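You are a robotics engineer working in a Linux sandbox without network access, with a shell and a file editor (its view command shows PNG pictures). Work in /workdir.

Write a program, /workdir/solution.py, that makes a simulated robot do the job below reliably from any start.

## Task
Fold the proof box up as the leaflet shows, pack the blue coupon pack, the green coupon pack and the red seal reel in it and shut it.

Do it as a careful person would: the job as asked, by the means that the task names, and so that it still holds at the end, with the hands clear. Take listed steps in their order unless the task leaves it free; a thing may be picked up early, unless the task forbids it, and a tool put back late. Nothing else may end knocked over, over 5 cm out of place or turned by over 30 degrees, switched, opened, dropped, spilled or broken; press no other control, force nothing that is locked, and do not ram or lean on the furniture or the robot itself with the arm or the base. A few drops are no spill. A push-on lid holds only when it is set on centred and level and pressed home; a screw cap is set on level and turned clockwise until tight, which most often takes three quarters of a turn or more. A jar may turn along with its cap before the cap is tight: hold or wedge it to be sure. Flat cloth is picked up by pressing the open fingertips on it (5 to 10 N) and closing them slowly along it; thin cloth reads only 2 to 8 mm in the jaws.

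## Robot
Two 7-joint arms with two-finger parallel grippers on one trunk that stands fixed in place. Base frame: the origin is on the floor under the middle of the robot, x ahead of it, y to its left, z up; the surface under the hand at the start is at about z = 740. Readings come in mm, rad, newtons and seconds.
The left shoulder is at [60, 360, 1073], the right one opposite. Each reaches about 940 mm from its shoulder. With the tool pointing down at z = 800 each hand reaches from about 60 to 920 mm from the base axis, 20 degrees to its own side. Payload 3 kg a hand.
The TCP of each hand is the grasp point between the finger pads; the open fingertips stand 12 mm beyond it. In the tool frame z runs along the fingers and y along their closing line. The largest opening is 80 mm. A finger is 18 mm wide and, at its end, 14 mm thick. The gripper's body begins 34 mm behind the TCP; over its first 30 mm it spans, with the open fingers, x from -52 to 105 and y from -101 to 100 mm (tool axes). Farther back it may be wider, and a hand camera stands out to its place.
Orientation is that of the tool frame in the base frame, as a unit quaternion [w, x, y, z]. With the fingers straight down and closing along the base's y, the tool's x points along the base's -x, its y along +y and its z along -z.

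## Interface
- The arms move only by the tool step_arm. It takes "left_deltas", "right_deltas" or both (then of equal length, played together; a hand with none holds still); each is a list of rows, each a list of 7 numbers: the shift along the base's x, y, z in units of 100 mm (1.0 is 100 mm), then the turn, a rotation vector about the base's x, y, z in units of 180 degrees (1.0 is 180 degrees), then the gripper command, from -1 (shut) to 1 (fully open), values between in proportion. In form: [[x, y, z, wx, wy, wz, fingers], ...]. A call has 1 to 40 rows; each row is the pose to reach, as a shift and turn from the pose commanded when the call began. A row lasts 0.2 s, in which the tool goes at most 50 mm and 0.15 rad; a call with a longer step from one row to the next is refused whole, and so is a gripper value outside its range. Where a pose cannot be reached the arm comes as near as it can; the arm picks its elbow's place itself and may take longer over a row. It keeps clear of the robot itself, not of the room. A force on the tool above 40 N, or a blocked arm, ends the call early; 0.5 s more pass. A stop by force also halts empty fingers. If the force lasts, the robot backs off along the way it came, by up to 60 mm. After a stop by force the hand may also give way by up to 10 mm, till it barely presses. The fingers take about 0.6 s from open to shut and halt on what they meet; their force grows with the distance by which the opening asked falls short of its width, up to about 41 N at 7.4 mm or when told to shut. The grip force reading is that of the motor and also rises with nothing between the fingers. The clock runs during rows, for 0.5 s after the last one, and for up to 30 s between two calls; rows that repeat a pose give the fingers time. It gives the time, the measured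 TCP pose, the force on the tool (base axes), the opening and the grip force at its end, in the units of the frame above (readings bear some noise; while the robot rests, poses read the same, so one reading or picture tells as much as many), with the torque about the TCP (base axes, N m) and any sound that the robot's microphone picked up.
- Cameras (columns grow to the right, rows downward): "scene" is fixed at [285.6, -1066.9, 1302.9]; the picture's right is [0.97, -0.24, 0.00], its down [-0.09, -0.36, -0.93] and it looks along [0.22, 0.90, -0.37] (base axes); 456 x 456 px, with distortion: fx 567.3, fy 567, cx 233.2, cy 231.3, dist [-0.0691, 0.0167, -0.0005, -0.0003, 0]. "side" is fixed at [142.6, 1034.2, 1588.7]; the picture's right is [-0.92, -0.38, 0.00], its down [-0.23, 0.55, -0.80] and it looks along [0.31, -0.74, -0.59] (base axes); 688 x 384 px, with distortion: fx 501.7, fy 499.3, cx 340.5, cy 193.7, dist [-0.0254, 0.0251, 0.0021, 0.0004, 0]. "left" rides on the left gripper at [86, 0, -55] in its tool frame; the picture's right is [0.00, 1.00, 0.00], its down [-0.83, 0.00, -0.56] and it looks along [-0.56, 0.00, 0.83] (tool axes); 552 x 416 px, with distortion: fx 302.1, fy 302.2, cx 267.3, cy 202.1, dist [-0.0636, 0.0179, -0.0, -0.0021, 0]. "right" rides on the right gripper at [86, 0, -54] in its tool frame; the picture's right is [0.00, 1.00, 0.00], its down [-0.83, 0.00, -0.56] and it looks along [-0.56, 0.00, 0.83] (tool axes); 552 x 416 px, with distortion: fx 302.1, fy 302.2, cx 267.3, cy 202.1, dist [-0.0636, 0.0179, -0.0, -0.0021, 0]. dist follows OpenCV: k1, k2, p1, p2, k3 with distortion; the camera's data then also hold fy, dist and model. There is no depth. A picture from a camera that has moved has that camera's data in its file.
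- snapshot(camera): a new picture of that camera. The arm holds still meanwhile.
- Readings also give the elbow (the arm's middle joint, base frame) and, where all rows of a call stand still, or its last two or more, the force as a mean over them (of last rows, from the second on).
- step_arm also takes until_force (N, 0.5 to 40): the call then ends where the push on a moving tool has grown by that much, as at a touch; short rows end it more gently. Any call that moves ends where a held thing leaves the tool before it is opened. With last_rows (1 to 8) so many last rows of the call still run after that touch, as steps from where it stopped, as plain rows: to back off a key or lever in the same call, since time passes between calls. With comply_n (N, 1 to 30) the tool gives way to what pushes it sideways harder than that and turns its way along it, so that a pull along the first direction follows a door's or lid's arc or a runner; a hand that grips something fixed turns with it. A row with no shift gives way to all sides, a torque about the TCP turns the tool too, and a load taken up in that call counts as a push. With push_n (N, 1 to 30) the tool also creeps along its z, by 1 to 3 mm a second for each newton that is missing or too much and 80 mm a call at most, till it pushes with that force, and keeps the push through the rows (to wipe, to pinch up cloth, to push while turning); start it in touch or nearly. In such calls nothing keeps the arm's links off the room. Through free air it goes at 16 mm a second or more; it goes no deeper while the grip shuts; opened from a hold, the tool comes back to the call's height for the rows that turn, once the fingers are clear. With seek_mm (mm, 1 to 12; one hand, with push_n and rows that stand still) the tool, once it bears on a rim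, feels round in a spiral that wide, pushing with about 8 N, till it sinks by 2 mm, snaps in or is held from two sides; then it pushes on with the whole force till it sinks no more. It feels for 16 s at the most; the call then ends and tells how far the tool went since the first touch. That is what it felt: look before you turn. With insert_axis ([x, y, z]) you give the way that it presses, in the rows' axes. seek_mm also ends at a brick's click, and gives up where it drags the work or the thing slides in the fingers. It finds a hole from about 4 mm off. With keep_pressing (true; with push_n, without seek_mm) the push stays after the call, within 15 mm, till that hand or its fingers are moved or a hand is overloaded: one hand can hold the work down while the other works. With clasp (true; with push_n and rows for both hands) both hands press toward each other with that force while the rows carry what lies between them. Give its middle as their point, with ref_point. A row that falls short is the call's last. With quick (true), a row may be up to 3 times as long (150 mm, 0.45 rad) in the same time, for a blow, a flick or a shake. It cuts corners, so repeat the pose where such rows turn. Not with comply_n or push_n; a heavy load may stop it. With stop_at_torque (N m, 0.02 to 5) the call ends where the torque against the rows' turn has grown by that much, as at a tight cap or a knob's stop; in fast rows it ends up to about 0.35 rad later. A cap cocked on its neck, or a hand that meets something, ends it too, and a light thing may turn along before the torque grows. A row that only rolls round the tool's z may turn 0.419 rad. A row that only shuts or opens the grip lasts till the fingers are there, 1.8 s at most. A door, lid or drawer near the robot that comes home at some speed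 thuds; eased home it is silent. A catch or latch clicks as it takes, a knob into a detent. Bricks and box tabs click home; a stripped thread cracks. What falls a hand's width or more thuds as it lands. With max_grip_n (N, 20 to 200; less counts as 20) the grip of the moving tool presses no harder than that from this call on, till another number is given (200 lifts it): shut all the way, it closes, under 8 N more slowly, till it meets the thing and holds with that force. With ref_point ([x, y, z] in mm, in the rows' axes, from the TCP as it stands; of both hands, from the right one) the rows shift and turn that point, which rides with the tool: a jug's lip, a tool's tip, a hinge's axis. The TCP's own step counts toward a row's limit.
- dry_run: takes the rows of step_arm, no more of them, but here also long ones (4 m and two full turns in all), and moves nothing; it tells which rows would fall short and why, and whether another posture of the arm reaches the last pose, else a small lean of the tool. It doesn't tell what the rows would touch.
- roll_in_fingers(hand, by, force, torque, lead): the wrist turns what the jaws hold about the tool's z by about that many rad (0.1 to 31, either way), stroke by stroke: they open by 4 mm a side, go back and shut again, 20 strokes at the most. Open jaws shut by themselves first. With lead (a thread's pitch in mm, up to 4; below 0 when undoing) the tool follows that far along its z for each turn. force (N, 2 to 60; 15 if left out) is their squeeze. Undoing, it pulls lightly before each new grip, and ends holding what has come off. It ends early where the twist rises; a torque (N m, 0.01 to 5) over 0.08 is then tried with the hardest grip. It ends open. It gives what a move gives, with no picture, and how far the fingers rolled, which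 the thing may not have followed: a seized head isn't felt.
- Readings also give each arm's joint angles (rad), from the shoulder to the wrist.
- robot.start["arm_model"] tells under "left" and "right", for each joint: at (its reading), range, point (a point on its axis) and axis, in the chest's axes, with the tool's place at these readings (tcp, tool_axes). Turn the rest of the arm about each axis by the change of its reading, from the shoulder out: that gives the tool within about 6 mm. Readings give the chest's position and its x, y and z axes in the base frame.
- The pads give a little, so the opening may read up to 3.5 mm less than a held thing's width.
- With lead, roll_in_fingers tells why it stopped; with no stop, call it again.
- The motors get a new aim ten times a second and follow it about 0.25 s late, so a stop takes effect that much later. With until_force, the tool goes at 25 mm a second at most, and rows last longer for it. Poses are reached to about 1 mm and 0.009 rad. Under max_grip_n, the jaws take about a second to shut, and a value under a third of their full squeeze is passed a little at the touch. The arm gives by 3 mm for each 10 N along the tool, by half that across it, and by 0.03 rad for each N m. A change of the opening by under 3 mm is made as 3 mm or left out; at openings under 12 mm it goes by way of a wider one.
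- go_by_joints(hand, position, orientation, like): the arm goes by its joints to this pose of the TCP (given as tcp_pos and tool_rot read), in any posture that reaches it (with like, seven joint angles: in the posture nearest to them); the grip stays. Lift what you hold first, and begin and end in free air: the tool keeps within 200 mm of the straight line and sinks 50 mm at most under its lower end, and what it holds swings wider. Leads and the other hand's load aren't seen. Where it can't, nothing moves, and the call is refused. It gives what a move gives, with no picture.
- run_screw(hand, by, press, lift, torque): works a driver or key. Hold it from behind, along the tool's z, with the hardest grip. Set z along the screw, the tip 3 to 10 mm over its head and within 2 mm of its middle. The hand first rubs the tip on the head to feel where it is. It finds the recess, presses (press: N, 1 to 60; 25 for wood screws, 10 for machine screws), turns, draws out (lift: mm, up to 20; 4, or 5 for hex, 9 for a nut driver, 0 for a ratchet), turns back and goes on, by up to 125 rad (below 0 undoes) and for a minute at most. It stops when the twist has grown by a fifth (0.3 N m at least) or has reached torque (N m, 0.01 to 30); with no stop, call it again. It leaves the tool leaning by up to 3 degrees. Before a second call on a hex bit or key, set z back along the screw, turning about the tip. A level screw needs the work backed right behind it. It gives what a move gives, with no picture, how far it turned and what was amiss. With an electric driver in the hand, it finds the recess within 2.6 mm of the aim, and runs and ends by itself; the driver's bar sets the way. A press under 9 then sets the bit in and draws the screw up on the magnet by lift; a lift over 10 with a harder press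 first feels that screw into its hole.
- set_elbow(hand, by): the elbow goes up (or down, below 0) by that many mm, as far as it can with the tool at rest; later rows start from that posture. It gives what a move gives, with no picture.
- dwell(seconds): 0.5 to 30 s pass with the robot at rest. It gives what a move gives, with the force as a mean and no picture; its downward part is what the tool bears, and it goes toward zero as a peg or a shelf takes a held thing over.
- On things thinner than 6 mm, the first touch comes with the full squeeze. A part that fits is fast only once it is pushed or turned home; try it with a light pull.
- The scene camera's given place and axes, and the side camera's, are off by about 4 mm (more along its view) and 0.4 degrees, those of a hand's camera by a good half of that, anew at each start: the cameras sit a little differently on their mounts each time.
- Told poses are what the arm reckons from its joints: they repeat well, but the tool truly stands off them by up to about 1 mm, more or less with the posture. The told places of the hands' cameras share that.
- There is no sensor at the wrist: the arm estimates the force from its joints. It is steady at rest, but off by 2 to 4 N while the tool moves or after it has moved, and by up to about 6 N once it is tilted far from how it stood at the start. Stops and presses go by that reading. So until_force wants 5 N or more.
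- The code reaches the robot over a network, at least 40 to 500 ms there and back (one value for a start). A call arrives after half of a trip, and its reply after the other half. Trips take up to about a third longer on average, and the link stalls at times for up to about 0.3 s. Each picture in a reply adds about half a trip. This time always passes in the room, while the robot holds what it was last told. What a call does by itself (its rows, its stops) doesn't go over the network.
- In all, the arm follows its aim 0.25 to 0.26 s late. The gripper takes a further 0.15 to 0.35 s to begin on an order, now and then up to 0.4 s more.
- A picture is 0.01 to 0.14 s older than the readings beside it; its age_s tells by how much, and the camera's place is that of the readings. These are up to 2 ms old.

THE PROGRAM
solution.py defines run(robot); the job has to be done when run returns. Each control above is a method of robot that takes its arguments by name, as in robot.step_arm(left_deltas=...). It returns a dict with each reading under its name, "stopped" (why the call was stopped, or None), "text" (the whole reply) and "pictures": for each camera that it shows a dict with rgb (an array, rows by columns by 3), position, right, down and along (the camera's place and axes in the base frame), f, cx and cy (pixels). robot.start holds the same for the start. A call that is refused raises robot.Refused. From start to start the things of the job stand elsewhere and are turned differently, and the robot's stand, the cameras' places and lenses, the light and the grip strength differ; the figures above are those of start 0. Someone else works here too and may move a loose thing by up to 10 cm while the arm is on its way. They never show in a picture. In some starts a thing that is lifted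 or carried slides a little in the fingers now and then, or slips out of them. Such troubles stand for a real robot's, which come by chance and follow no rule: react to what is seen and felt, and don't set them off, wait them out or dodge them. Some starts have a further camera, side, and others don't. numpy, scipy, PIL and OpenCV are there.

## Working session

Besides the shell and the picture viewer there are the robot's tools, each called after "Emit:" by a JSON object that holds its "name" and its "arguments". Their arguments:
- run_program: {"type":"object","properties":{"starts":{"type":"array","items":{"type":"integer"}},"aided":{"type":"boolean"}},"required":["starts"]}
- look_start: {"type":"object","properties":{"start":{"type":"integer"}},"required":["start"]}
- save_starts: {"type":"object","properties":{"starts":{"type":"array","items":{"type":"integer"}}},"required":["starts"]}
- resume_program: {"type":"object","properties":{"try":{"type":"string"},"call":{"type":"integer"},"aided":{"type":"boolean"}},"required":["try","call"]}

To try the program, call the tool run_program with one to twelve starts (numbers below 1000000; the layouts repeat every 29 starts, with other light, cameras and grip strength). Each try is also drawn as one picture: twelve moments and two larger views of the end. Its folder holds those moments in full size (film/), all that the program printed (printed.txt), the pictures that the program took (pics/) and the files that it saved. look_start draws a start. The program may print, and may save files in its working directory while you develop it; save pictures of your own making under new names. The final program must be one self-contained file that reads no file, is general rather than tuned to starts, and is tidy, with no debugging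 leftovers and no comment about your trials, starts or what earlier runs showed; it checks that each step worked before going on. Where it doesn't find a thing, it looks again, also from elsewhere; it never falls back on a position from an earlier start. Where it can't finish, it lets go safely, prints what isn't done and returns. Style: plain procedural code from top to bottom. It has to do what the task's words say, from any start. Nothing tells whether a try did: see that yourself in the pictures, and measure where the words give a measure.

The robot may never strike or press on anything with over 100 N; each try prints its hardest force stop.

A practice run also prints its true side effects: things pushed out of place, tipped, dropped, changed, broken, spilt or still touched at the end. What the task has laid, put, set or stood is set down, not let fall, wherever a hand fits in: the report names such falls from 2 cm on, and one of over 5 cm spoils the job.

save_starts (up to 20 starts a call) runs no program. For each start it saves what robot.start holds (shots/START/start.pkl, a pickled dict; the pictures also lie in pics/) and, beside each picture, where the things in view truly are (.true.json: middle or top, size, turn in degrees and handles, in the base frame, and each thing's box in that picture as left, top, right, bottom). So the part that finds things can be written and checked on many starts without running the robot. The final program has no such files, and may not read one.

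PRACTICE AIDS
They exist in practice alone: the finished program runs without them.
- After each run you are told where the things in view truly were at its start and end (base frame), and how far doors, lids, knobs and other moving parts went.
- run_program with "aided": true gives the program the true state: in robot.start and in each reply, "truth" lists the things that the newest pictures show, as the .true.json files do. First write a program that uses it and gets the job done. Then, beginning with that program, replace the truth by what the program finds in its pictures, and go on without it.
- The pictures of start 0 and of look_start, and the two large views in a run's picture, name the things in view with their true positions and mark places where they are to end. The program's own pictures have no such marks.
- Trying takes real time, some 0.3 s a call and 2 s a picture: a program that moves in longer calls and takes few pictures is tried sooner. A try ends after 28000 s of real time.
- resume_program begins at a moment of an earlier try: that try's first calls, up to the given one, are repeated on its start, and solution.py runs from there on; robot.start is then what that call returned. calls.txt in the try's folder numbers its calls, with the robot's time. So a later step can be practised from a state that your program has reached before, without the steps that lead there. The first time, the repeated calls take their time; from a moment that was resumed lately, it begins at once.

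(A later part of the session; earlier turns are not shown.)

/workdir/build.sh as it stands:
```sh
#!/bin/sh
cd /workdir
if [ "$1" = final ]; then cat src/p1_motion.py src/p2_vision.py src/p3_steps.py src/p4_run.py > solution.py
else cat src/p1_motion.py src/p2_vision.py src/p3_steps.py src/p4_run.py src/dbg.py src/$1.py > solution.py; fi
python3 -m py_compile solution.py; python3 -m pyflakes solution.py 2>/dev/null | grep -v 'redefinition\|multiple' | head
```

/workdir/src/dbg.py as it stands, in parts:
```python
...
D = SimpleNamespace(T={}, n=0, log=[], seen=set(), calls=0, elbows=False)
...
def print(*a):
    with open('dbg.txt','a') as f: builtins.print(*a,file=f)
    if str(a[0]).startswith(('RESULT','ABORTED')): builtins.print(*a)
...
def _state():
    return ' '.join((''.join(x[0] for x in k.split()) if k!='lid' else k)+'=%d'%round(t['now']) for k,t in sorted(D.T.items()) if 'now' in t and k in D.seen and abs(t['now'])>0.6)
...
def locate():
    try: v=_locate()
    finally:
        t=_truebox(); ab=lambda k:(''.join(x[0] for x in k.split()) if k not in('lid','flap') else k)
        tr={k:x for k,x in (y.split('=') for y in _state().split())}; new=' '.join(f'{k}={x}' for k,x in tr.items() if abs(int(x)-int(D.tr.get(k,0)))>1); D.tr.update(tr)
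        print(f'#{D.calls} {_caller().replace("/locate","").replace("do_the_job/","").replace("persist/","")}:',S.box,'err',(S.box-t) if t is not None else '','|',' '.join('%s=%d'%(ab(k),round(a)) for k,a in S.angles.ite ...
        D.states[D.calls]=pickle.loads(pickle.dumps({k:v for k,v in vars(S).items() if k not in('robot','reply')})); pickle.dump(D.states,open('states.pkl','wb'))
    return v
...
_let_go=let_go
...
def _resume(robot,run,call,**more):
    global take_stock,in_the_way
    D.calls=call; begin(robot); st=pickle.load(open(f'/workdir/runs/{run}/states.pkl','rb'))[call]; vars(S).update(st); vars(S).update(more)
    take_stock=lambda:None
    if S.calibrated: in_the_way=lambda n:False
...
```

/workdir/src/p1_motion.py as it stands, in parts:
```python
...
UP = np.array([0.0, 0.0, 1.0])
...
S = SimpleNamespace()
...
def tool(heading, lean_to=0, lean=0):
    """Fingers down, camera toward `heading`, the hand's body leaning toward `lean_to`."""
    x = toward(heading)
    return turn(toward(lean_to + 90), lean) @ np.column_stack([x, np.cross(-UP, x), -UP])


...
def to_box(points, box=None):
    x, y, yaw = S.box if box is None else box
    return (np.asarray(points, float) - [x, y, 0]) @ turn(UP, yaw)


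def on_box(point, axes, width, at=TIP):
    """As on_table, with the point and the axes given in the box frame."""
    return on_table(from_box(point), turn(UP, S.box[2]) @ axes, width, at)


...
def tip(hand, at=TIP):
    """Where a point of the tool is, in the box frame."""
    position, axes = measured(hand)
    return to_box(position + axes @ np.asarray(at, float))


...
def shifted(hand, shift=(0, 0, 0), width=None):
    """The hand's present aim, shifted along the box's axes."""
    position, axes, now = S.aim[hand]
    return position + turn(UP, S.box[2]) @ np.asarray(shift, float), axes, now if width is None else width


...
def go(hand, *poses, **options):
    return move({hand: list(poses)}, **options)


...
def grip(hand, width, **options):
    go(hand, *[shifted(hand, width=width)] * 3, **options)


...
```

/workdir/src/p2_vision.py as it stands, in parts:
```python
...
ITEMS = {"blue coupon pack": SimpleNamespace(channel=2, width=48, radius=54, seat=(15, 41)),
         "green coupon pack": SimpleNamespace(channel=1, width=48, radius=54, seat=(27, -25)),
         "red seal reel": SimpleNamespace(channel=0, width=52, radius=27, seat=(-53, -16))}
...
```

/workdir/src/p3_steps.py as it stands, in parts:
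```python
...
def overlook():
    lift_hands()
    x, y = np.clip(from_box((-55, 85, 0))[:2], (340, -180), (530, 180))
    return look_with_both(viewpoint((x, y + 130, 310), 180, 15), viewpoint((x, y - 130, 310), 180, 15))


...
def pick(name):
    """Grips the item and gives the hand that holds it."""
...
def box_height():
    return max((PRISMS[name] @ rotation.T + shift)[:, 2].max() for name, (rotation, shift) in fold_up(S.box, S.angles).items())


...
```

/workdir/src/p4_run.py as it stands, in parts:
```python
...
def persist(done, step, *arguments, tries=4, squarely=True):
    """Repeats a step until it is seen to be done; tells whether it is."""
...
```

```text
truly, at the end (base frame, mm): proof box middle [569.0, -117.0, 741.0], turned 0.0 degrees; blue coupon pack middle [585.0, -75.0, 753.0], turned 0.0 degrees; proof box inside top [569.0, -115.0, 743.0], turned 0.0 degrees; green coupon pack middle [595.0, -145.0, 753.0], turned 0.0 degrees; proof box wall top middle [569.0, -200.0, 790.0], turned to 87.1 degrees (shut 90.0, open 0.0); proof box lid middle [569.0, -110.0, 790.0], turned to 92.5 degrees (shut 90.0, open 0.0); proof box lid flap middle [569.0, -192.0, 770.0], turned to 87.0 degrees (shut 90.0, open 0.0); proof box inner wall middle [569.0, -197.0, 766.0], turned to 92.1 degrees (shut 90.0, open 0.0); proof box front wall middle [569.0, -204.0, 766.0], turned to 89.4 degrees (shut 90.0, open 0.0); proof box right lid wing middle [657.0, -114.0, 771.0], turned to 89.0 degrees (shut 90.0, open 0.0); proof box left front ear middle [506.0, -200.0, 766.0], turned to 89.6 degrees (shut 90.0, open 0.0); proof box right side middle [661.0, -118.0, 766.0], turned to 89.2 degrees (shut 90.0, open 0.0); proof box left lid wing middle [482.0, -112.0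, 771.0], turned to 88.8 degrees (shut 90.0, open 0.0); proof box left side middle [477.0, -116.0, 766.0], turned to 89.2 degrees (shut 90.0, open 0.0); proof box back wall middle [570.0, -29.0, 766.0], turned to 87.3 degrees (shut 90.0, open 0.0); proof box right back ear middle [635.0, -34.0, 766.0], turned to 89.4 degrees (shut 90.0, open 0.0)
truly, parts that move: proof box right lid wing turns from 90 (shut) to 0 (open) degrees: 0 at the start, 0 to 151.6 on the way, 89 at the end; proof box left front ear turns from 90 (shut) to 0 (open) degrees: -0 at the start, -21.7 to 142 on the way, 89.6 at the end; proof box lid turns from 90 (shut) to 0 (open) degrees: -0 at the start, -0.2 to 92.6 on the way, 92.5 at the end; proof box right back ear turns from 90 (shut) to 0 (open) degrees: 0 at the start, -27.9 to 161.3 on the way, 89.4 at the end; proof box lid flap turns from 90 (shut) to 0 (open) degrees: 0 at the start, 0 to 121.1 on the way, 87 at the end; proof box inner wall turns from 90 (shut) to 0 (open) degrees: -0 at the start, -0 to 108.6 on the way, 92.1 at the end; proof box wall top turns from 90 (shut) to 0 (open) degrees: -0 at the start, -0.1 to 97.4 on the way, 87.1 at the end; proof box front wall turns from 90 (shut) to 0 (open) degrees: -0 at the start, -0 to 91.1 on the way, 89.4 at the end
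The box is folded, packed and shut.

start 95: the program ran to its end; ended at 807 s after 489 calls; force stops 0; side effects: none; picture: runs/111_start95/film.png
truly, at the start (base frame, mm): proof box middle [451.0, -193.0, 741.0], turned -6.0 degrees; blue coupon pack middle [640.0, 175.0, 750.0], turned -11.0 degrees; proof box inside top [451.0, -192.0, 743.0], turned -6.0 degrees; green coupon pack middle [509.0, 319.0, 750.0], turned -132.0 degrees; red seal reel middle [323.0, -419.0, 751.0], turned -43.0 degrees; proof box right front ear middle [554.0, -318.0, 741.0], turned to -0.0 degrees (shut 90.0, open 0.0); proof box inner wall middle [433.0, -358.0, 741.0], turned to 0.0 degrees (shut 90.0, open 0.0); proof box lid middle [475.0, 22.0, 741.0], turned to 0.0 degrees (shut 90.0, open 0.0); proof box lid flap middle [485.0, 122.0, 741.0], turned to 0.0 degrees (shut 90.0, open 0.0); proof box wall top middle [436.0, -331.0, 741.0], turned to -0.0 degrees (shut 90.0, open 0.0); proof box front wall middle [439.0, -304.0, 741.0], turned to -0.0 degrees (shut 90.0, open 0.0); proof box left lid wing middle [370.0, 36.0, 741.0], turned to 0.0 degrees (shut 90.0, open 0.0); proof box right lid wing middle [580.0, 13.0, 741.0], turned to 0.0 degrees (shut 90.0, open 0.0); proof box back wall middle [463.0, -83.0, 741.0], turned to -0.0 degrees (shut 90.0, open 0.0); proof box right side middle [566.0, -206.0, 741.0], turned to 0.0 degrees (shut 90.0, open 0.0); leaflet middle [736.0, -192.0, 873.0], turned -98.0 degrees
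truly, at the end (base frame, mm): proof box middle [436.0, -109.0, 741.0], turned 0.0 degrees; blue coupon pack middle [455.0, -67.0, 753.0], turned 0.0 degrees; proof box inside top [436.0, -108.0, 743.0], turned 0.0 degrees; green coupon pack middle [463.0, -137.0, 753.0], turned -180.0 degrees; red seal reel middle [381.0, -129.0, 754.0], turned -41.0 degrees; proof box wall top middle [437.0, -193.0, 789.0], turned to 93.9 degrees (shut 90.0, open 0.0); proof box lid middle [436.0, -102.0, 789.0], turned to 92.7 degrees (shut 90.0, open 0.0); proof box lid flap middle [437.0, -184.0, 770.0], turned to 86.8 degrees (shut 90.0, open 0.0); proof box inner wall middle [437.0, -189.0, 765.0], turned to 85.3 degrees (shut 90.0, open 0.0); proof box front wall middle [437.0, -196.0, 766.0], turned to 89.4 degrees (shut 90.0, open 0.0); proof box right front ear middle [499.0, -192.0, 766.0], turned to 89.6 degrees (shut 90.0, open 0.0); proof box right lid wing middle [524.0, -105.0, 771.0], turned to 89.0 degrees (shut 90.0, open 0.0); proof box left front ear middle [374.0, -193.0, 766.0], turned to 89.6 degrees (shut 90.0, open 0.0); proof box right side middle [528.0, -109.0, 766.0], turned to 89.7 degrees (shut 90.0, open 0.0); proof box left lid wing middle [349.0, -105.0, 771.0], turned to 88.5 degrees (shut 90.0, open 0.0); proof box left side middle [345.0, -110.0, 766.0], turned to 89.7 degrees (shut 90.0, open 0.0)
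truly, parts that move: proof box right front ear turns from 90 (shut) to 0 (open) degrees: -0 at the start, -26.4 to 146.6 on the way, 89.6 at the end; proof box inner wall turns from 90 (shut) to 0 (open) degrees: 0 at the start, 0 to 109.2 on the way, 85.3 at the end; proof box lid turns from 90 (shut) to 0 (open) degrees: 0 at the start, -0.2 to 92.8 on the way, 92.7 at the end; proof box lid flap turns from 90 (shut) to 0 (open) degrees: 0 at the start, 0 to 119.3 on the way, 86.8 at the end; proof box wall top turns from 90 (shut) to 0 (open) degrees: -0 at the start, -0 to 97.5 on the way, 93.9 at the end; proof box front wall turns from 90 (shut) to 0 (open) degrees: -0 at the start, -0 to 90.8 on the way, 89.4 at the end; proof box left lid wing turns from 90 (shut) to 0 (open) degrees: 0 at the start, 0 to 151.5 on the way, 88.5 at the end; proof box right lid wing turns from 90 (shut) to 0 (open) degrees: 0 at the start, 0 to 152.3 on the way, 89 at the end
The box is folded, packed and shut.

start 99: the program ran to its end; ended at 757 s after 450 calls; force stops 0; side effects: none; picture: runs/111_start99/film.png
truly, at the start (base frame, mm): proof box middle [548.0, -133.0, 741.0], turned 24.0 degrees; blue coupon pack middle [536.0, 328.0, 750.0], turned 10.0 degrees; proof box inside top [547.0, -132.0, 743.0], turned 24.0 degrees; green coupon pack middle [809.0, 259.0, 750.0], turned 40.0 degrees; red seal reel middle [561.0, -519.0, 751.0], turned -153.0 degrees; proof box right lid wing middle [555.0, 110.0, 741.0], turned to 0.0 degrees (shut 90.0, open 0.0); proof box front wall middle [593.0, -234.0, 741.0], turned to -0.0 degrees (shut 90.0, open 0.0); proof box wall top middle [604.0, -259.0, 741.0], turned to -0.0 degrees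 (shut 90.0, open 0.0); proof box left front ear middle [488.0, -283.0, 741.0], turned to -0.0 degrees (shut 90.0, open 0.0); proof box inner wall middle [615.0, -284.0, 741.0], turned to -0.0 degrees (shut 90.0, open 0.0); proof box lid middle [460.0, 65.0, 741.0], turned to -0.0 degrees (shut 90.0, open 0.0); proof box lid flap middle [419.0, 157.0, 741.0], turned to 0.0 degrees (shut 90.0, open 0.0); proof box left side middle [442.0, -180.0, 741.0], turned to 0.0 degrees (shut 90.0, open 0.0); proof box right back ear middle [609.0, 14.0, 741.0], turned to 0.0 degrees (shut 90.0, open 0.0); proof box right front ear middle [699.0, -189.0, 741.0], turned to -0.0 degrees (shut 90.0, open 0.0); proof box back wall middle [503.0, -32.0, 741.0], turned to -0.0 degrees (shut 90.0, open 0.0)
truly, at the end (base frame, mm): proof box middle [562.0, -110.0, 741.0], turned 1.0 degrees; blue coupon pack middle [577.0, -68.0, 753.0], turned 1.0 degrees; proof box inside top [562.0, -108.0, 743.0], turned 1.0 degrees; green coupon pack middle [590.0, -137.0, 753.0], turned 1.0 degrees; red seal reel middle [509.0, -130.0, 754.0], turned -153.0 degrees; proof box wall top middle [563.0, -194.0, 790.0], turned to 89.0 degrees (shut 90.0, open 0.0); proof box lid middle [562.0, -103.0, 789.0], turned to 92.7 degrees (shut 90.0, open 0.0); proof box lid flap middle [563.0, -185.0, 770.0], turned to 86.9 degrees (shut 90.0, open 0.0); proof box inner wall middle [563.0, -190.0, 766.0], turned to 90.2 degrees (shut 90.0, open 0.0); proof box front wall middle [563.0, -197.0, 766.0], turned to 89.4 degrees (shut 90.0, open 0.0); proof box right front ear middle [626.0, -193.0, 766.0], turned to 89.6 degrees (shut 90.0, open 0.0); proof box left front ear middle [501.0, -194.0, 766.0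], turned to 89.6 degrees (shut 90.0, open 0.0); proof box right lid wing middle [649.0, -105.0, 771.0], turned to 88.9 degrees (shut 90.0, open 0.0); proof box right side middle [654.0, -109.0, 766.0], turned to 89.2 degrees (shut 90.0, open 0.0); proof box left lid wing middle [475.0, -107.0, 771.0], turned to 88.6 degrees (shut 90.0, open 0.0); proof box left side middle [470.0, -111.0, 766.0], turned to 89.2 degrees (shut 90.0, open 0.0)
truly, parts that move: proof box right lid wing turns from 90 (shut) to 0 (open) degrees: 0 at the start, 0 to 151.7 on the way, 88.9 at the end; proof box front wall turns from 90 (shut) to 0 (open) degrees: -0 at the start, -0 to 90.9 on the way, 89.4 at the end; proof box wall top turns from 90 (shut) to 0 (open) degrees: -0 at the start, -0 to 97.4 on the way, 89 at the end; proof box left front ear turns from 90 (shut) to 0 (open) degrees: -0 at the start, -23.8 to 146 on the way, 89.6 at the end; proof box inner wall turns from 90 (shut) to 0 (open) degrees: -0 at the start, -0 to 109 on the way, 90.2 at the end; proof box lid turns from 90 (shut) to 0 (open) degrees: -0 at the start, -0.2 to 92.7 on the way, 92.7 at the end; proof box lid flap turns from 90 (shut) to 0 (open) degrees: 0 at the start, 0 to 116.4 on the way, 86.9 at the end; proof box left side turns from 90 (shut) to 0 (open) degrees: 0 at the start, 0 to 144.7 on the way, 89.2 at the end
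The box is folded, packed and shut.

start 101: the program ran to its end; ended at 726 s after 444 calls; force stops 1, the hardest at 40 N; side effects: none; picture: runs/111_start101/film.png
truly, at the start (base frame, mm): proof box middle [497.0, -33.0, 741.0], turned -29.0 degrees; blue coupon pack middle [480.0, 397.0, 750.0], turned 120.0 degrees; proof box inside top [498.0, -31.0, 743.0], turned -29.0 degrees; green coupon pack middle [646.0, 412.0, 750.0], turned -151.0 degrees; red seal reel middle [464.0, -294.0, 751.0], turned -19.0 degrees; proof box lid flap middle [652.0, 244.0, 741.0], turned to 0.0 degrees (shut 90.0, open 0.0); proof box left lid wing middle [512.0, 210.0, 741.0], turned to 0.0 degrees (shut 90.0, open 0.0); proof box lid middle [603.0, 156.0, 741.0], turned to 0.0 degrees (shut 90.0, open 0.0); proof box front wall middle [443.0, -129.0, 741.0], turned to -0.0 degrees (shut 90.0, open 0.0); proof box right front ear middle [543.0, -187.0, 741.0], turned to -0.0 degrees (shut 90.0, open 0.0); proof box right side middle [598.0, -89.0, 741.0], turned to 0.0 degrees (shut 90.0, open 0.0); proof box wall top middle [430.0, -153.0, 741.0], turned to -0.0 degrees (shut 90.0, open 0.0); proof box left back ear middle [450.0, 120.0, 741.0], turned to 0.0 degrees (shut 90.0, open 0.0); proof box inner wall middle [417.0, -177.0, 741.0], turned to 0.0 degrees (shut 90.0, open 0.0); proof box right lid wing middle [697.0, 107.0, 741.0], turned to 0.0 degrees (shut 90.0, open 0.0); proof box back wall middle [551.0, 64.0, 741.0], turned to -0.0 degrees (shut 90.0, open 0.0)
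truly, at the end (base frame, mm): proof box middle [514.0, -113.0, 741.0], turned -2.0 degrees; blue coupon pack middle [528.0, -72.0, 753.0], turned 178.0 degrees; proof box inside top [514.0, -111.0, 743.0], turned -2.0 degrees; green coupon pack middle [540.0, -141.0, 753.0], turned 178.0 degrees; red seal reel middle [461.0, -129.0, 754.0], turned -24.0 degrees; proof box wall top middle [511.0, -196.0, 790.0], turned to 89.3 degrees (shut 90.0, open 0.0); proof box lid middle [514.0, -106.0, 789.0], turned to 92.7 degrees (shut 90.0, open 0.0); proof box lid flap middle [511.0, -188.0, 770.0], turned to 86.9 degrees (shut 90.0, open 0.0); proof box inner wall middle [511.0, -193.0, 766.0], turned to 89.9 degrees (shut 90.0, open 0.0); proof box front wall middle [511.0, -200.0, 766.0], turned to 89.4 degrees (shut 90.0, open 0.0); proof box right front ear middle [573.0, -199.0, 766.0], turned to 89.6 degrees (shut 90.0, open 0.0); proof box right lid wing middle [601.0, -112.0, 771.0], turned to 89.2 degrees (shut 90.0, open 0.0); proof box right side middle [606.0, -116.0, 766.0], turned to 89.2 degrees (shut 90.0, open 0.0); proof box left front ear middle [448.0, -194.0, 766.0], turned to 89.6 degrees (shut 90.0, open 0.0); proof box left lid wing middle [426.0, -106.0, 771.0], turned to 88.0 degrees (shut 90.0, open 0.0); proof box left side middle [422.0, -110.0, 766.0], turned to 89.2 degrees (shut 90.0, open 0.0)
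truly, parts that move: proof box lid flap turns from 90 (shut) to 0 (open) degrees: 0 at the start, 0 to 119.1 on the way, 86.9 at the end; proof box left lid wing turns from 90 (shut) to 0 (open) degrees: 0 at the start, 0 to 149.9 on the way, 88 at the end; proof box lid turns from 90 (shut) to 0 (open) degrees: 0 at the start, -0.1 to 92.7 on the way, 92.7 at the end; proof box front wall turns from 90 (shut) to 0 (open) degrees: -0 at the start, -0 to 91.9 on the way, 89.4 at the end; proof box right front ear turns from 90 (shut) to 0 (open) degrees: -0 at the start, -27.9 to 142.2 on the way, 89.6 at the end; proof box right side turns from 90 (shut) to 0 (open) degrees: 0 at the start, 0 to 146.6 on the way, 89.2 at the end; proof box wall top turns from 90 (shut) to 0 (open) degrees: -0 at the start, -0 to 96.9 on the way, 89.3 at the end; proof box left back ear turns from 90 (shut) to 0 (open) degrees: 0 at the start, -21.4 to 161.7 on the way, 89.4 at the end
The box is folded, packed and shut.

start 104: the program ran to its end; ended at 800 s after 487 calls; force stops 0; side effects: none; picture: runs/111_start104/film.png
truly, at the start (base frame, mm): proof box middle [546.0, -36.0, 741.0], turned 39.0 degrees; blue coupon pack middle [479.0, 384.0, 750.0], turned -60.0 degrees; proof box inside top [545.0, -34.0, 743.0], turned 39.0 degrees; green coupon pack middle [701.0, 464.0, 750.0], turned 48.0 degrees; red seal reel middle [600.0, -280.0, 751.0], turned 174.0 degrees; proof box left front ear middle [526.0, -196.0, 741.0], turned to -0.0 degrees (shut 90.0, open 0.0); proof box front wall middle [615.0, -122.0, 741.0], turned to -0.0 degrees (shut 90.0, open 0.0); proof box wall top middle [633.0, -143.0, 741.0], turned to -0.0 degrees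 (shut 90.0, open 0.0); proof box inner wall middle [649.0, -164.0, 741.0], turned to -0.0 degrees (shut 90.0, open 0.0); proof box left side middle [456.0, -108.0, 741.0], turned to 0.0 degrees (shut 90.0, open 0.0); proof box right lid wing middle [491.0, 201.0, 741.0], turned to 0.0 degrees (shut 90.0, open 0.0); proof box right front ear middle [706.0, -51.0, 741.0], turned to -0.0 degrees (shut 90.0, open 0.0); proof box left back ear middle [387.0, -22.0, 741.0], turned to 0.0 degrees (shut 90.0, open 0.0); proof box back wall middle [476.0, 51.0, 741.0], turned to -0.0 degrees (shut 90.0, open 0.0); proof box right side middle [636.0, 37.0, 741.0], turned to 0.0 degrees (shut 90.0, open 0.0); proof box right back ear middle [567.0, 123.0, 741.0], turned to 0.0 degrees (shut 90.0, open 0.0)
truly, at the end (base frame, mm): proof box middle [559.0, -117.0, 741.0], turned 0.0 degrees; blue coupon pack middle [573.0, -74.0, 753.0], turned 1.0 degrees; proof box inside top [559.0, -115.0, 743.0], turned 0.0 degrees; green coupon pack middle [585.0, -144.0, 753.0], turned 0.0 degrees; red seal reel middle [507.0, -136.0, 754.0], turned 175.0 degrees; proof box wall top middle [560.0, -200.0, 790.0], turned to 89.2 degrees (shut 90.0, open 0.0); proof box lid middle [559.0, -110.0, 789.0], turned to 92.7 degrees (shut 90.0, open 0.0); proof box lid flap middle [560.0, -192.0, 770.0], turned to 86.9 degrees (shut 90.0, open 0.0); proof box inner wall middle [560.0, -197.0, 766.0], turned to 90.0 degrees (shut 90.0, open 0.0); proof box front wall middle [560.0, -204.0, 766.0], turned to 89.4 degrees (shut 90.0, open 0.0); proof box right front ear middle [622.0, -200.0, 766.0], turned to 89.6 degrees (shut 90.0, open 0.0); proof box right lid wing middle [647.0, -112.0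, 771.0], turned to 88.8 degrees (shut 90.0, open 0.0); proof box left front ear middle [497.0, -201.0, 766.0], turned to 89.6 degrees (shut 90.0, open 0.0); proof box right side middle [651.0, -116.0, 766.0], turned to 89.2 degrees (shut 90.0, open 0.0); proof box left lid wing middle [472.0, -113.0, 771.0], turned to 88.2 degrees (shut 90.0, open 0.0); proof box left side middle [467.0, -117.0, 766.0], turned to 89.2 degrees (shut 90.0, open 0.0)
truly, parts that move: proof box left front ear turns from 90 (shut) to 0 (open) degrees: -0 at the start, -14.7 to 143.7 on the way, 89.6 at the end; proof box front wall turns from 90 (shut) to 0 (open) degrees: -0 at the start, -0 to 91.5 on the way, 89.4 at the end; proof box wall top turns from 90 (shut) to 0 (open) degrees: -0 at the start, -0.1 to 97.3 on the way, 89.2 at the end; proof box inner wall turns from 90 (shut) to 0 (open) degrees: -0 at the start, -0 to 108.7 on the way, 90 at the end; proof box left side turns from 90 (shut) to 0 (open) degrees: 0 at the start, 0 to 141.6 on the way, 89.2 at the end; proof box right lid wing turns from 90 (shut) to 0 (open) degrees: 0 at the start, 0 to 152.1 on the way, 88.8 at the end; proof box right front ear turns from 90 (shut) to 0 (open) degrees: -0 at the start, -27.2 to 143.7 on the way, 89.6 at the end; proof box left back ear turns from 90 (shut) to 0 (open) degrees: 0 at the start, -14.7 to 162.5 on the way, 89.4 at the end
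park red seal reel: the red seal reel has moved
The box is folded, packed and shut.

start 106: the program ran to its end; ended at 922 s after 487 calls; force stops 0; side effects: none; picture: runs/111_start106/film.png
truly, at the start (base frame, mm): proof box middle [505.0, -220.0, 741.0], turned -15.0 degrees; blue coupon pack middle [445.0, 232.0, 750.0], turned -139.0 degrees; proof box inside top [505.0, -218.0, 743.0], turned -15.0 degrees; green coupon pack middle [603.0, 237.0, 750.0], turned -89.0 degrees; red seal reel middle [636.0, -512.0, 751.0], turned -44.0 degrees; proof box front wall middle [475.0, -327.0, 741.0], turned to -0.0 degrees (shut 90.0, open 0.0); proof box right front ear middle [586.0, -359.0, 741.0], turned to -0.0 degrees (shut 90.0, open 0.0); proof box wall top middle [468.0, -353.0, 741.0], turned to -0.0 degrees (shut 90.0, open 0.0); proof box inner wall middle [461.0, -379.0, 741.0], turned to 0.0 degrees (shut 90.0, open 0.0); proof box lid flap middle [589.0, 86.0, 741.0], turned to 0.0 degrees (shut 90.0, open 0.0); proof box right side middle [616.0, -251.0, 741.0], turned to 0.0 degrees (shut 90.0, open 0.0); proof box lid middle [562.0, -11.0, 741.0], turned to 0.0 degrees (shut 90.0, open 0.0); proof box left front ear middle [363.0, -297.0, 741.0], turned to -0.0 degrees (shut 90.0, open 0.0); proof box left lid wing middle [461.0, 20.0, 741.0], turned to 0.0 degrees (shut 90.0, open 0.0); proof box left side middle [393.0, -189.0, 741.0], turned to 0.0 degrees (shut 90.0, open 0.0); proof box right lid wing middle [665.0, -37.0, 741.0], turned to 0.0 degrees (shut 90.0, open 0.0)
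truly, at the end (base frame, mm): proof box middle [510.0, -111.0, 741.0], turned -2.0 degrees; blue coupon pack middle [527.0, -70.0, 753.0], turned 179.0 degrees; proof box inside top [510.0, -110.0, 743.0], turned -2.0 degrees; green coupon pack middle [536.0, -138.0, 753.0], turned -1.0 degrees; red seal reel middle [455.0, -128.0, 754.0], turned -45.0 degrees; proof box wall top middle [508.0, -195.0, 790.0], turned to 89.3 degrees (shut 90.0, open 0.0); proof box lid middle [510.0, -104.0, 789.0], turned to 93.0 degrees (shut 90.0, open 0.0); proof box lid flap middle [508.0, -187.0, 769.0], turned to 86.5 degrees (shut 90.0, open 0.0); proof box inner wall middle [508.0, -191.0, 766.0], turned to 89.9 degrees (shut 90.0, open 0.0); proof box front wall middle [507.0, -198.0, 766.0], turned to 89.4 degrees (shut 90.0, open 0.0); proof box right front ear middle [570.0, -196.0, 766.0], turned to 89.6 degrees (shut 90.0, open 0.0); proof box right lid wing middle [597.0, -110.0, 770.0], turned to 88.8 degrees (shut 90.0, open 0.0); proof box right side middle [602.0, -114.0, 766.0], turned to 89.3 degrees (shut 90.0, open 0.0); proof box left front ear middle [445.0, -193.0, 766.0], turned to 89.6 degrees (shut 90.0, open 0.0); proof box left lid wing middle [422.0, -105.0, 770.0], turned to 87.7 degrees (shut 90.0, open 0.0); proof box left side middle [418.0, -109.0, 766.0], turned to 89.3 degrees (shut 90.0, open 0.0)
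truly, parts that move: proof box front wall turns from 90 (shut) to 0 (open) degrees: -0 at the start, -0 to 91.3 on the way, 89.4 at the end; proof box right front ear turns from 90 (shut) to 0 (open) degrees: -0 at the start, -23.6 to 144.7 on the way, 89.6 at the end; proof box wall top turns from 90 (shut) to 0 (open) degrees: -0 at the start, -0 to 97 on the way, 89.3 at the end; proof box inner wall turns from 90 (shut) to 0 (open) degrees: 0 at the start, 0 to 109.3 on the way, 89.9 at the end; proof box lid flap turns from 90 (shut) to 0 (open) degrees: 0 at the start, 0 to 118 on the way, 86.5 at the end; proof box right side turns from 90 (shut) to 0 (open) degrees: 0 at the start, 0 to 144.6 on the way, 89.3 at the end; proof box lid turns from 90 (shut) to 0 (open) degrees: 0 at the start, -0.1 to 93 on the way, 93 at the end; proof box left front ear turns from 90 (shut) to 0 (open) degrees: -0 at the start, -23.3 to 145.2 on the way, 89.6 at the end
The box is folded, packed and shut.

start 108: the program ran to its end; ended at 807 s after 471 calls; force stops 0; side effects: none; picture: runs/111_start108/film.png
truly, at the start (base frame, mm): proof box middle [426.0, -175.0, 741.0], turned -9.0 degrees; blue coupon pack middle [400.0, 258.0, 750.0], turned -104.0 degrees; proof box inside top [427.0, -173.0, 743.0], turned -9.0 degrees; green coupon pack middle [611.0, 285.0, 750.0], turned 125.0 degrees; red seal reel middle [553.0, -418.0, 751.0], turned -169.0 degrees; proof box right front ear middle [524.0, -303.0, 741.0], turned to -0.0 degrees (shut 90.0, open 0.0); proof box right side middle [541.0, -192.0, 741.0], turned to 0.0 degrees (shut 90.0, open 0.0); proof box front wall middle [410.0, -284.0, 741.0], turned to -0.0 degrees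 (shut 90.0, open 0.0); proof box wall top middle [406.0, -311.0, 741.0], turned to -0.0 degrees (shut 90.0, open 0.0); proof box inner wall middle [402.0, -338.0, 741.0], turned to 0.0 degrees (shut 90.0, open 0.0); proof box lid flap middle [474.0, 139.0, 741.0], turned to 0.0 degrees (shut 90.0, open 0.0); proof box right back ear middle [557.0, -83.0, 741.0], turned to 0.0 degrees (shut 90.0, open 0.0); proof box lid middle [459.0, 39.0, 741.0], turned to 0.0 degrees (shut 90.0, open 0.0); proof box right lid wing middle [564.0, 27.0, 741.0], turned to 0.0 degrees (shut 90.0, open 0.0); proof box back wall middle [443.0, -65.0, 741.0], turned to -0.0 degrees (shut 90.0, open 0.0); proof box left front ear middle [295.0, -269.0, 741.0], turned to -0.0 degrees (shut 90.0, open 0.0)
truly, at the end (base frame, mm): proof box middle [507.0, -113.0, 741.0], turned -2.0 degrees; blue coupon pack middle [524.0, -71.0, 753.0], turned -1.0 degrees; proof box inside top [507.0, -112.0, 743.0], turned -2.0 degrees; green coupon pack middle [533.0, -141.0, 753.0], turned 179.0 degrees; red seal reel middle [453.0, -132.0, 754.0], turned -169.0 degrees; proof box wall top middle [504.0, -197.0, 790.0], turned to 87.9 degrees (shut 90.0, open 0.0); proof box lid middle [507.0, -106.0, 790.0], turned to 92.6 degrees (shut 90.0, open 0.0); proof box lid flap middle [505.0, -189.0, 770.0], turned to 87.0 degrees (shut 90.0, open 0.0); proof box inner wall middle [504.0, -193.0, 766.0], turned to 91.3 degrees (shut 90.0, open 0.0); proof box front wall middle [504.0, -200.0, 766.0], turned to 89.4 degrees (shut 90.0, open 0.0); proof box right front ear middle [567.0, -199.0, 766.0], turned to 89.6 degrees (shut 90.0, open 0.0); proof box right lid wing middle [594.0, -112.0, 771.0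], turned to 88.8 degrees (shut 90.0, open 0.0); proof box right side middle [598.0, -116.0, 766.0], turned to 89.2 degrees (shut 90.0, open 0.0); proof box left front ear middle [442.0, -195.0, 766.0], turned to 89.6 degrees (shut 90.0, open 0.0); proof box left lid wing middle [419.0, -107.0, 771.0], turned to 88.5 degrees (shut 90.0, open 0.0); proof box left side middle [415.0, -111.0, 766.0], turned to 89.2 degrees (shut 90.0, open 0.0)
truly, parts that move: proof box right front ear turns from 90 (shut) to 0 (open) degrees: -0 at the start, -26 to 143.5 on the way, 89.6 at the end; proof box right side turns from 90 (shut) to 0 (open) degrees: 0 at the start, 0 to 145.5 on the way, 89.2 at the end; proof box front wall turns from 90 (shut) to 0 (open) degrees: -0 at the start, -0 to 91.6 on the way, 89.4 at the end; proof box wall top turns from 90 (shut) to 0 (open) degrees: -0 at the start, -0 to 97.4 on the way, 87.9 at the end; proof box inner wall turns from 90 (shut) to 0 (open) degrees: 0 at the start, 0 to 108.1 on the way, 91.3 at the end; proof box lid flap turns from 90 (shut) to 0 (open) degrees: 0 at the start, 0 to 120 on the way, 87 at the end; proof box right back ear turns from 90 (shut) to 0 (open) degrees: 0 at the start, -26 to 161 on the way, 89.4 at the end; proof box lid turns from 90 (shut) to 0 (open) degrees: 0 at the start, -0.1 to 92.6 on the way, 92.6 at the end
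The box is folded, packed and shut.
```

```bash
cd /workdir; cp solution.py final_v1.py; mkdir -p src_v1; cp src/*.py src_v1/; ls runs/111_start91 runs/111_start91/pics | tail -30; cat dev/m.py; grep -n "left the tool" runs/111_start88/calls.txt | head; sed -n 1,5p runs/111_start88/calls.txt
```

```text
529_left.json
529_left.png
530_right.json
530_right.png
532_left.json
532_left.png
533_right.json
533_right.png
536_right.json
536_right.png
538_right.json
538_right.png
550_right.json
550_right.png
553_left.json
553_left.png
554_right.json
554_right.png
578_left.json
578_left.png
579_right.json
579_right.png
581_left.json
581_left.png
582_right.json
582_right.png
603_left.json
603_left.png
604_right.json
604_right.png
import sys,glob,cv2,numpy as np,os
# usage: m.py cols scale spec...   spec = RUN[_start]:idx,a-b,...
cols=int(sys.argv[1]); sc=float(sys.argv[2]); fs=[]
for spec in sys.argv[3:]:
    r,idx=spec.split(':')
    if r=='last': ds=sorted(glob.glob('runs/*'))[-1:]
    elif '_' in r: a,b=r.split('_'); ds=glob.glob(f'runs/{int(a):03d}_start{b}')
    else: ds=sorted(glob.glob(f'runs/{int(r):03d}_*'))
    for d in ds:
        allf=sorted((f for f in glob.glob(d+'/pics/*.png') if not os.path.basename(f).startswith('000')),key=lambda f:int(os.path.basename(f).split('_')[0]))
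        for a in idx.split(','):
            if a[0]=='c': fs+=glob.glob(d+f'/pics/{int(a[1:]):03d}_*.png')
            elif a[0]=='f': fs.append(sorted(glob.glob(d+'/film/*'))[int(a[1:])])
            elif '..' in a: i,j=a.split('..'); fs+=allf[int(i) if i else None:int(j) if j else None]
            else: fs.append(allf[int(a)])
ims=[]
for f in fs:
    im=cv2.imread(f)
    if '_left' in f or '_right' in f: im=im[::-1,::-1]
    im=np.clip(im*min(2.0,125/max(1,np.median(im))),0,255).astype(np.uint8)
    im=cv2.resize(im,None,fx=sc,fy=sc,interpolation=cv2.INTER_CUBIC if sc>1 else cv2.INTER_AREA)
    cv2.putText(im,f.split('/')[1].split('start')[1]+':'+os.path.basename(f)[:-4],(4,16),0,0.5,(0,255,255),2); ims.append(im)
H=max(i.shape[0] for i in ims); Wd=max(i.shape[1] for i in ims)
rows=(len(ims)+cols-1)//cols
o=np.zeros((rows*H,cols*Wd,3),np.uint8)
for k,i in enumerate(ims): o[k//cols*H:k//cols*H+i.shape[0],k%cols*Wd:k%cols*Wd+i.shape[1]]=i
cv2.imwrite('dev/a.png',o); print(o.shape,len(ims))
1 2.5 s step_arm
2 2.6 s snapshot
3 2.8 s snapshot
4 4.8 s step_arm
5 4.9 s snapshot
```

```bash
cd /workdir; python3 dev/m.py 6 0.42 111:-7,-1
```

```text
(700, 1392, 3) 24
```

View /workdir/dev/a.png

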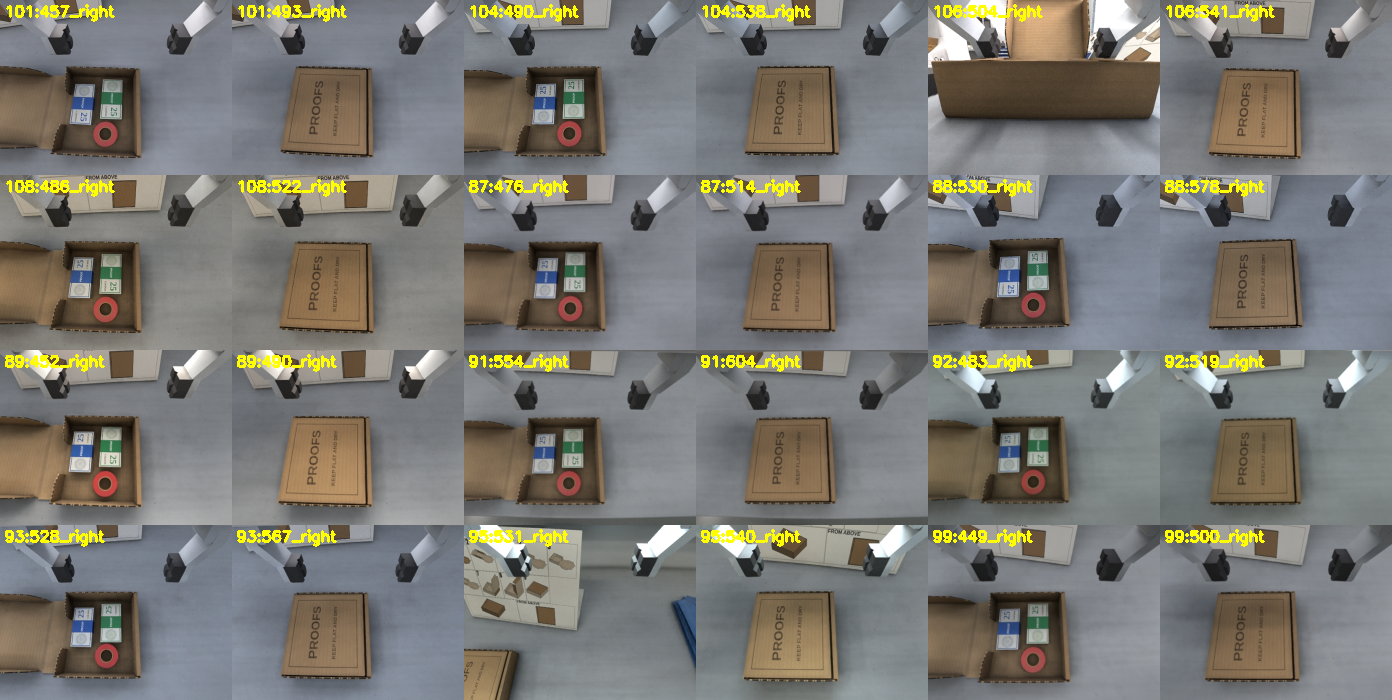

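```bash
cd /workdir; python3 dev/m.py 6 0.42 111_106:-12.. 111_95:-18..; tail -70 runs/111_start106/calls.txt | awk '{printf "%s %s %s; ",$1,$2,substr($4,1,4)}'; echo; tail -50 runs/111_start95/calls.txt | awk '{printf "%s %s %s; ",$1,$2,substr($4,1,4)}'
```

```text
(875, 1392, 3) 30
418 776.2 step; 419 777.1 step; 420 780.9 step; 421 782.6 step; 422 784.4 step; 423 786.4 step; 424 786.7 snap; 425 787.8 step; 426 790.8 step; 427 791.1 snap; 428 791.5 snap; 429 795.2 step; 430 796.6 step; 431 797.8 step; 432 799.7 step; 433 801.2 step; 434 802.8 step; 435 804.0 step; 436 805.6 step; 437 806.6 step; 438 808.2 step; 439 812.0 step; 440 813.1 step; 441 814.1 step; 442 815.0 step; 443 816.0 step; 444 817.3 step; 445 818.5 step; 446 819.8 step; 447 821.0 step; 448 822.3 step; 449 824.7 step; 450 827.2 step; 451 827.5 snap; 452 828.0 snap; 453 830.8 step; 454 831.1 snap; 455 831.5 snap; 456 833.3 step; 457 834.9 step; 458 836.1 step; 459 839.5 step; 460 842.2 step; 461 846.8 step; 462 849.0 step; 463 851.4 step; 464 855.7 step; 465 859.1 step; 466 864.9 dwel; 467 867.6 step; 468 870.7 step; 469 876.5 dwel; 470 878.1 step; 471 879.4 step; 472 883.0 step; 473 884.6 go_b; 474 884.9 snap; 475 885.3 snap; 476 889.8 step; 477 895.4 step; 478 901.2 dwel; 479 903.8 step; 480 907.0 step; 481 912.8 dwel; 482 914.4 step; 483 915.6 step; 484 919.2 step; 485 920.8 go_b; 486 921.1 snap; 487 921.5 snap; 
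440 724.8 step; 441 725.8 step; 442 726.8 step; 443 727.8 step; 444 729.6 step; 445 730.6 step; 446 732.8 step; 447 735.2 step; 448 735.3 snap; 449 735.4 snap; 450 737.9 step; 451 738.0 snap; 452 738.2 snap; 453 739.7 step; 454 741.1 step; 455 742.2 step; 456 745.2 step; 457 747.8 step; 458 752.2 step; 459 754.2 step; 460 756.5 step; 461 757.5 step; 462 758.5 step; 463 759.5 step; 464 760.5 step; 465 765.1 step; 466 768.3 step; 467 773.9 dwel; 468 776.2 step; 469 779.2 step; 470 784.9 dwel; 471 786.3 step; 472 787.4 step; 473 790.8 step; 474 790.9 snap; 475 791.1 snap; 476 792.2 step; 477 794.8 step; 478 795.9 go_b; 479 796.0 snap; 480 796.1 snap; 481 798.4 step; 482 798.5 snap; 483 798.6 snap; 484 800.1 step; 485 800.2 snap; 486 800.3 snap; 487 807.0 step; 488 807.1 snap; 489 807.2 snap; 
```

View /workdir/dev/a.png

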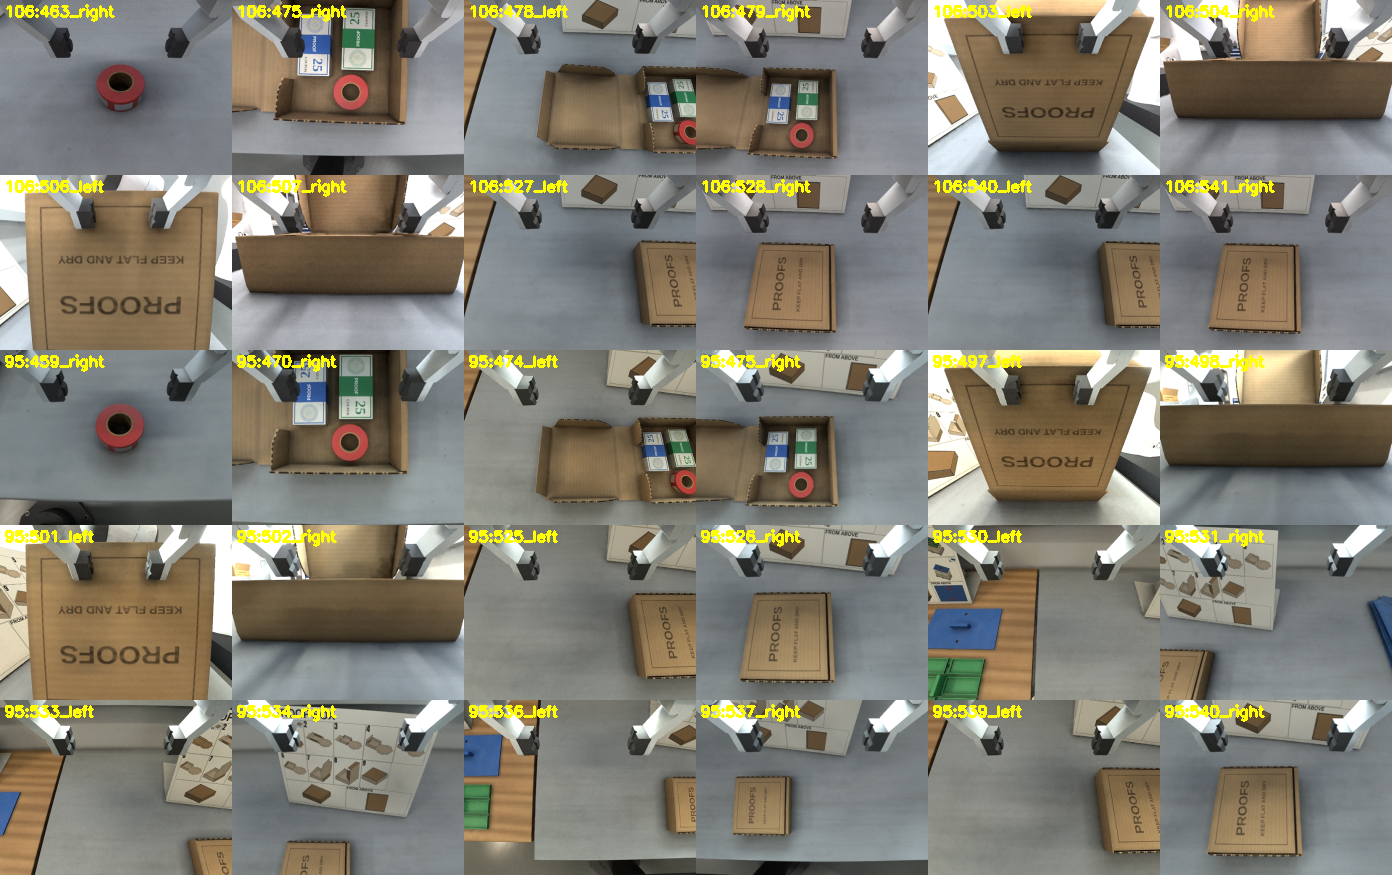

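```bash
cd /workdir; grep -h "set_down" runs/*/dbg.txt | grep "left the tool" | sed 's/the commanded.*(.\([lr]\)./ \1/' | cut -c1-170; echo; grep -l "set_down.*left the tool" runs/*/dbg.txt; grep -c "" runs/*/dbg.txt | awk -F: '$2>25' | wc -l; grep -h "slipped out" runs/*/dbg.txt | head
```

```text
  #24 [38] persist/park/set_down stopped in row 3 (left hand): the held thing left the tool;  l, [740.0, 271.0, 789.0], [-0.7, -2.6, 0.7])
  #38 [52] persist/park/set_down stopped in row 2 (right hand): the held thing left the tool;  r, [596.0, -349.0, 788.0], [0.1, 0.1, -0.5])
  #398 [770] persist/pack/set_down stopped in row 6 (right hand): the held thing left the tool;  r, [544.0, -406.0, 826.0], [3.9, 1.2, -0.7])
  #397 [699] persist/pack/set_down stopped in row 3 (right hand): the held thing left the tool;  r, [589.0, -455.0, 827.0], [2.0, -0.2, -1.5])
  #367 [626] persist/pack/set_down stopped in row 3 (left hand): the held thing left the tool;  l, [735.0, 326.0, 826.0], [0.2, -1.1, 0.6])
  #426 [716] persist/pack/set_down stopped in row 5 (left hand): the held thing left the tool;  l, [535.0, 333.0, 828.0], [-0.6, -0.4, 0.7])
  #402 [786] persist/pack/set_down stopped in row 5 (right hand): the held thing left the tool;  r, [546.0, -419.0, 826.0], [3.7, 1.5, 0.1])

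runs/091_start16/dbg.txt
runs/091_start26/dbg.txt
runs/091_start4/dbg.txt
runs/105_start2/dbg.txt
runs/105_start27/dbg.txt
runs/105_start4/dbg.txt
59
```

```bash
cd /workdir; cat >> src/dbg.py <<'E'
def _drop(name,x,y,heading,tries=4):
    """carries the item over a point of the box frame, lets it fall and runs the recovery"""
    D.max_troubles=999
    locate(); hand=pick(name); h=box_height()+24
    go(hand,shifted(hand,UP*(h-tip(hand)[2])),step=25)
    go(hand,*[on_box((x,y,h),tool(heading),0)]*2,step=30)
    S.held=None; grip(hand,ITEMS[name].width+6,max_grip_n=200); S.lost.add(name); S.off_seat.pop(name,None)
    _let_go(); S.troubled=True
    overlook(); t=D.T[name]
    print(f'DROP {name[:4]} at {x,y,heading} -> pic {D.n}',to_box((np.array(t['centre'])-UP*740)*S.mirror),{k:t[k] for k in('yaw','tilt') if k in t})
    ok=persist(lambda: S.off_seat.get(name, np.inf) < 5, pack, name, squarely=False,tries=tries); t=D.T[name]
    print('DROPPED',ok,to_box((np.array(t['centre'])-UP*740)*S.mirror),{k:t[k] for k in('yaw','tilt') if k in t},_state())
    return ok
E
cat > src/t3.py <<'E'
def run(robot):
    _resume(robot,'110_start83',373)
    for a in ((0,215,150),(0,110,200),(15,41,180),(10,297,160),(55,84,190),(87,220,210),(-91,20,170)):
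        if not _drop("blue coupon pack",*a): break
E
./build.sh t3
```

```text
(no output)
```

Emit:
{"name": "resume_program", "arguments": {"try": "runs/110_start83", "call": 373, "aided": true}}

```text
start 83: the program ran to its end; ended at 1071 s after 400 calls; force stops 0; side effects: proof blue was dropped, not set down; blue coupon pack was let fall 6 cm into its place; picture: runs/112_start83/film.png
truly, at the start (base frame, mm): proof box middle [434.0, -100.0, 741.0], turned -10.0 degrees; blue coupon pack middle [366.0, 428.0, 750.0], turned -10.0 degrees; proof box inside top [435.0, -98.0, 743.0], turned -10.0 degrees; green coupon pack middle [599.0, 350.0, 750.0], turned -179.0 degrees; red seal reel middle [557.0, -405.0, 751.0], turned 161.0 degrees; proof box right side middle [548.0, -120.0, 741.0], turned to 0.0 degrees (shut 90.0, open 0.0); proof box lid flap middle [490.0, 212.0, 741.0], turned to 0.0 degrees (shut 90.0, open 0.0); proof box right lid wing middle [577.0, 97.0, 741.0], turned to 0.0 degrees (shut 90.0, open 0.0); proof box right front ear middle [528.0, -231.0, 741.0], turned to -0.0 degrees (shut 90.0, open 0.0); proof box lid middle [472.0, 113.0, 741.0], turned to 0.0 degrees (shut 90.0, open 0.0); leaflet middle [775.0, 12.0, 873.0], turned -83.0 degrees; proof box right back ear middle [567.0, -12.0, 741.0], turned to 0.0 degrees (shut 90.0, open 0.0); proof box front wall middle [415.0, -209.0, 741.0], turned to -0.0 degrees (shut 90.0, open 0.0); proof box wall top middle [410.0, -236.0, 741.0], turned to -0.0 degrees (shut 90.0, open 0.0); proof box inner wall middle [405.0, -262.0, 741.0], turned to 0.0 degrees (shut 90.0, open 0.0); proof box back wall middle [454.0, 9.0, 741.0], turned to -0.0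 degrees (shut 90.0, open 0.0)
truly, at the end (base frame, mm): proof box middle [465.0, -117.0, 746.0], turned 1.0 degrees; blue coupon pack middle [515.0, 107.0, 775.0], turned 46.0 degrees; proof box inside top [465.0, -115.0, 748.0], turned 1.0 degrees; green coupon pack middle [599.0, 350.0, 750.0], turned -179.0 degrees; red seal reel middle [557.0, -405.0, 751.0], turned 161.0 degrees; proof box wall top middle [466.0, -198.0, 798.0], turned to 90.8 degrees (shut 90.0, open 0.0); proof box inner wall middle [466.0, -195.0, 774.0], turned to 88.4 degrees (shut 90.0, open 0.0); proof box front wall middle [466.0, -202.0, 774.0], turned to 89.4 degrees (shut 90.0, open 0.0); proof box right front ear middle [529.0, -198.0, 774.0], turned to 89.6 degrees (shut 90.0, open 0.0); proof box left front ear middle [404.0, -200.0, 774.0], turned to 89.6 degrees (shut 90.0, open 0.0); proof box right side middle [557.0, -114.0, 770.0], turned to 89.4 degrees (shut 90.0, open 0.0); proof box right lid wing middle [550.0, 104.0, 760.0], turned to 86.9 degrees (shut 90.0, open 0.0); proof box left side middle [373.0, -117.0, 770.0], turned to 89.3 degrees (shut 90.0, open 0.0); proof box lid middle [462.0, 100.0, 741.0], turned to 1.0 degrees (shut 90.0, open 0.0); proof box lid flap middle [461.0, 192.0, 757.0], turned to 54.3 degrees (shut 90.0, open 0.0); proof box left lid wing middle [375.0, 102.0, 760.0], turned to 87.9 degrees (shut 90.0, open 0.0)
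truly, parts that move: proof box right side turns from 90 (shut) to 0 (open) degrees: 0 at the start, 0 to 145.3 on the way, 89.4 at the end; proof box lid flap turns from 90 (shut) to 0 (open) degrees: 0 at the start, 0 to 116.5 on the way, 54.3 at the end; proof box right lid wing turns from 90 (shut) to 0 (open) degrees: 0 at the start, 0 to 152.6 on the way, 86.9 at the end; proof box right front ear turns from 90 (shut) to 0 (open) degrees: -0 at the start, -25.5 to 144.6 on the way, 89.6 at the end; proof box lid turns from 90 (shut) to 0 (open) degrees: 0 at the start, -0.1 to 32.4 on the way, 1 at the end; proof box right back ear turns from 90 (shut) to 0 (open) degrees: 0 at the start, -25.5 to 159.6 on the way, 93.7 at the end; proof box front wall turns from 90 (shut) to 0 (open) degrees: -0 at the start, -0 to 91 on the way, 89.4 at the end; proof box wall top turns from 90 (shut) to 0 (open) degrees: -0 at the start, -0 to 98 on the way, 90.8 at the end
```

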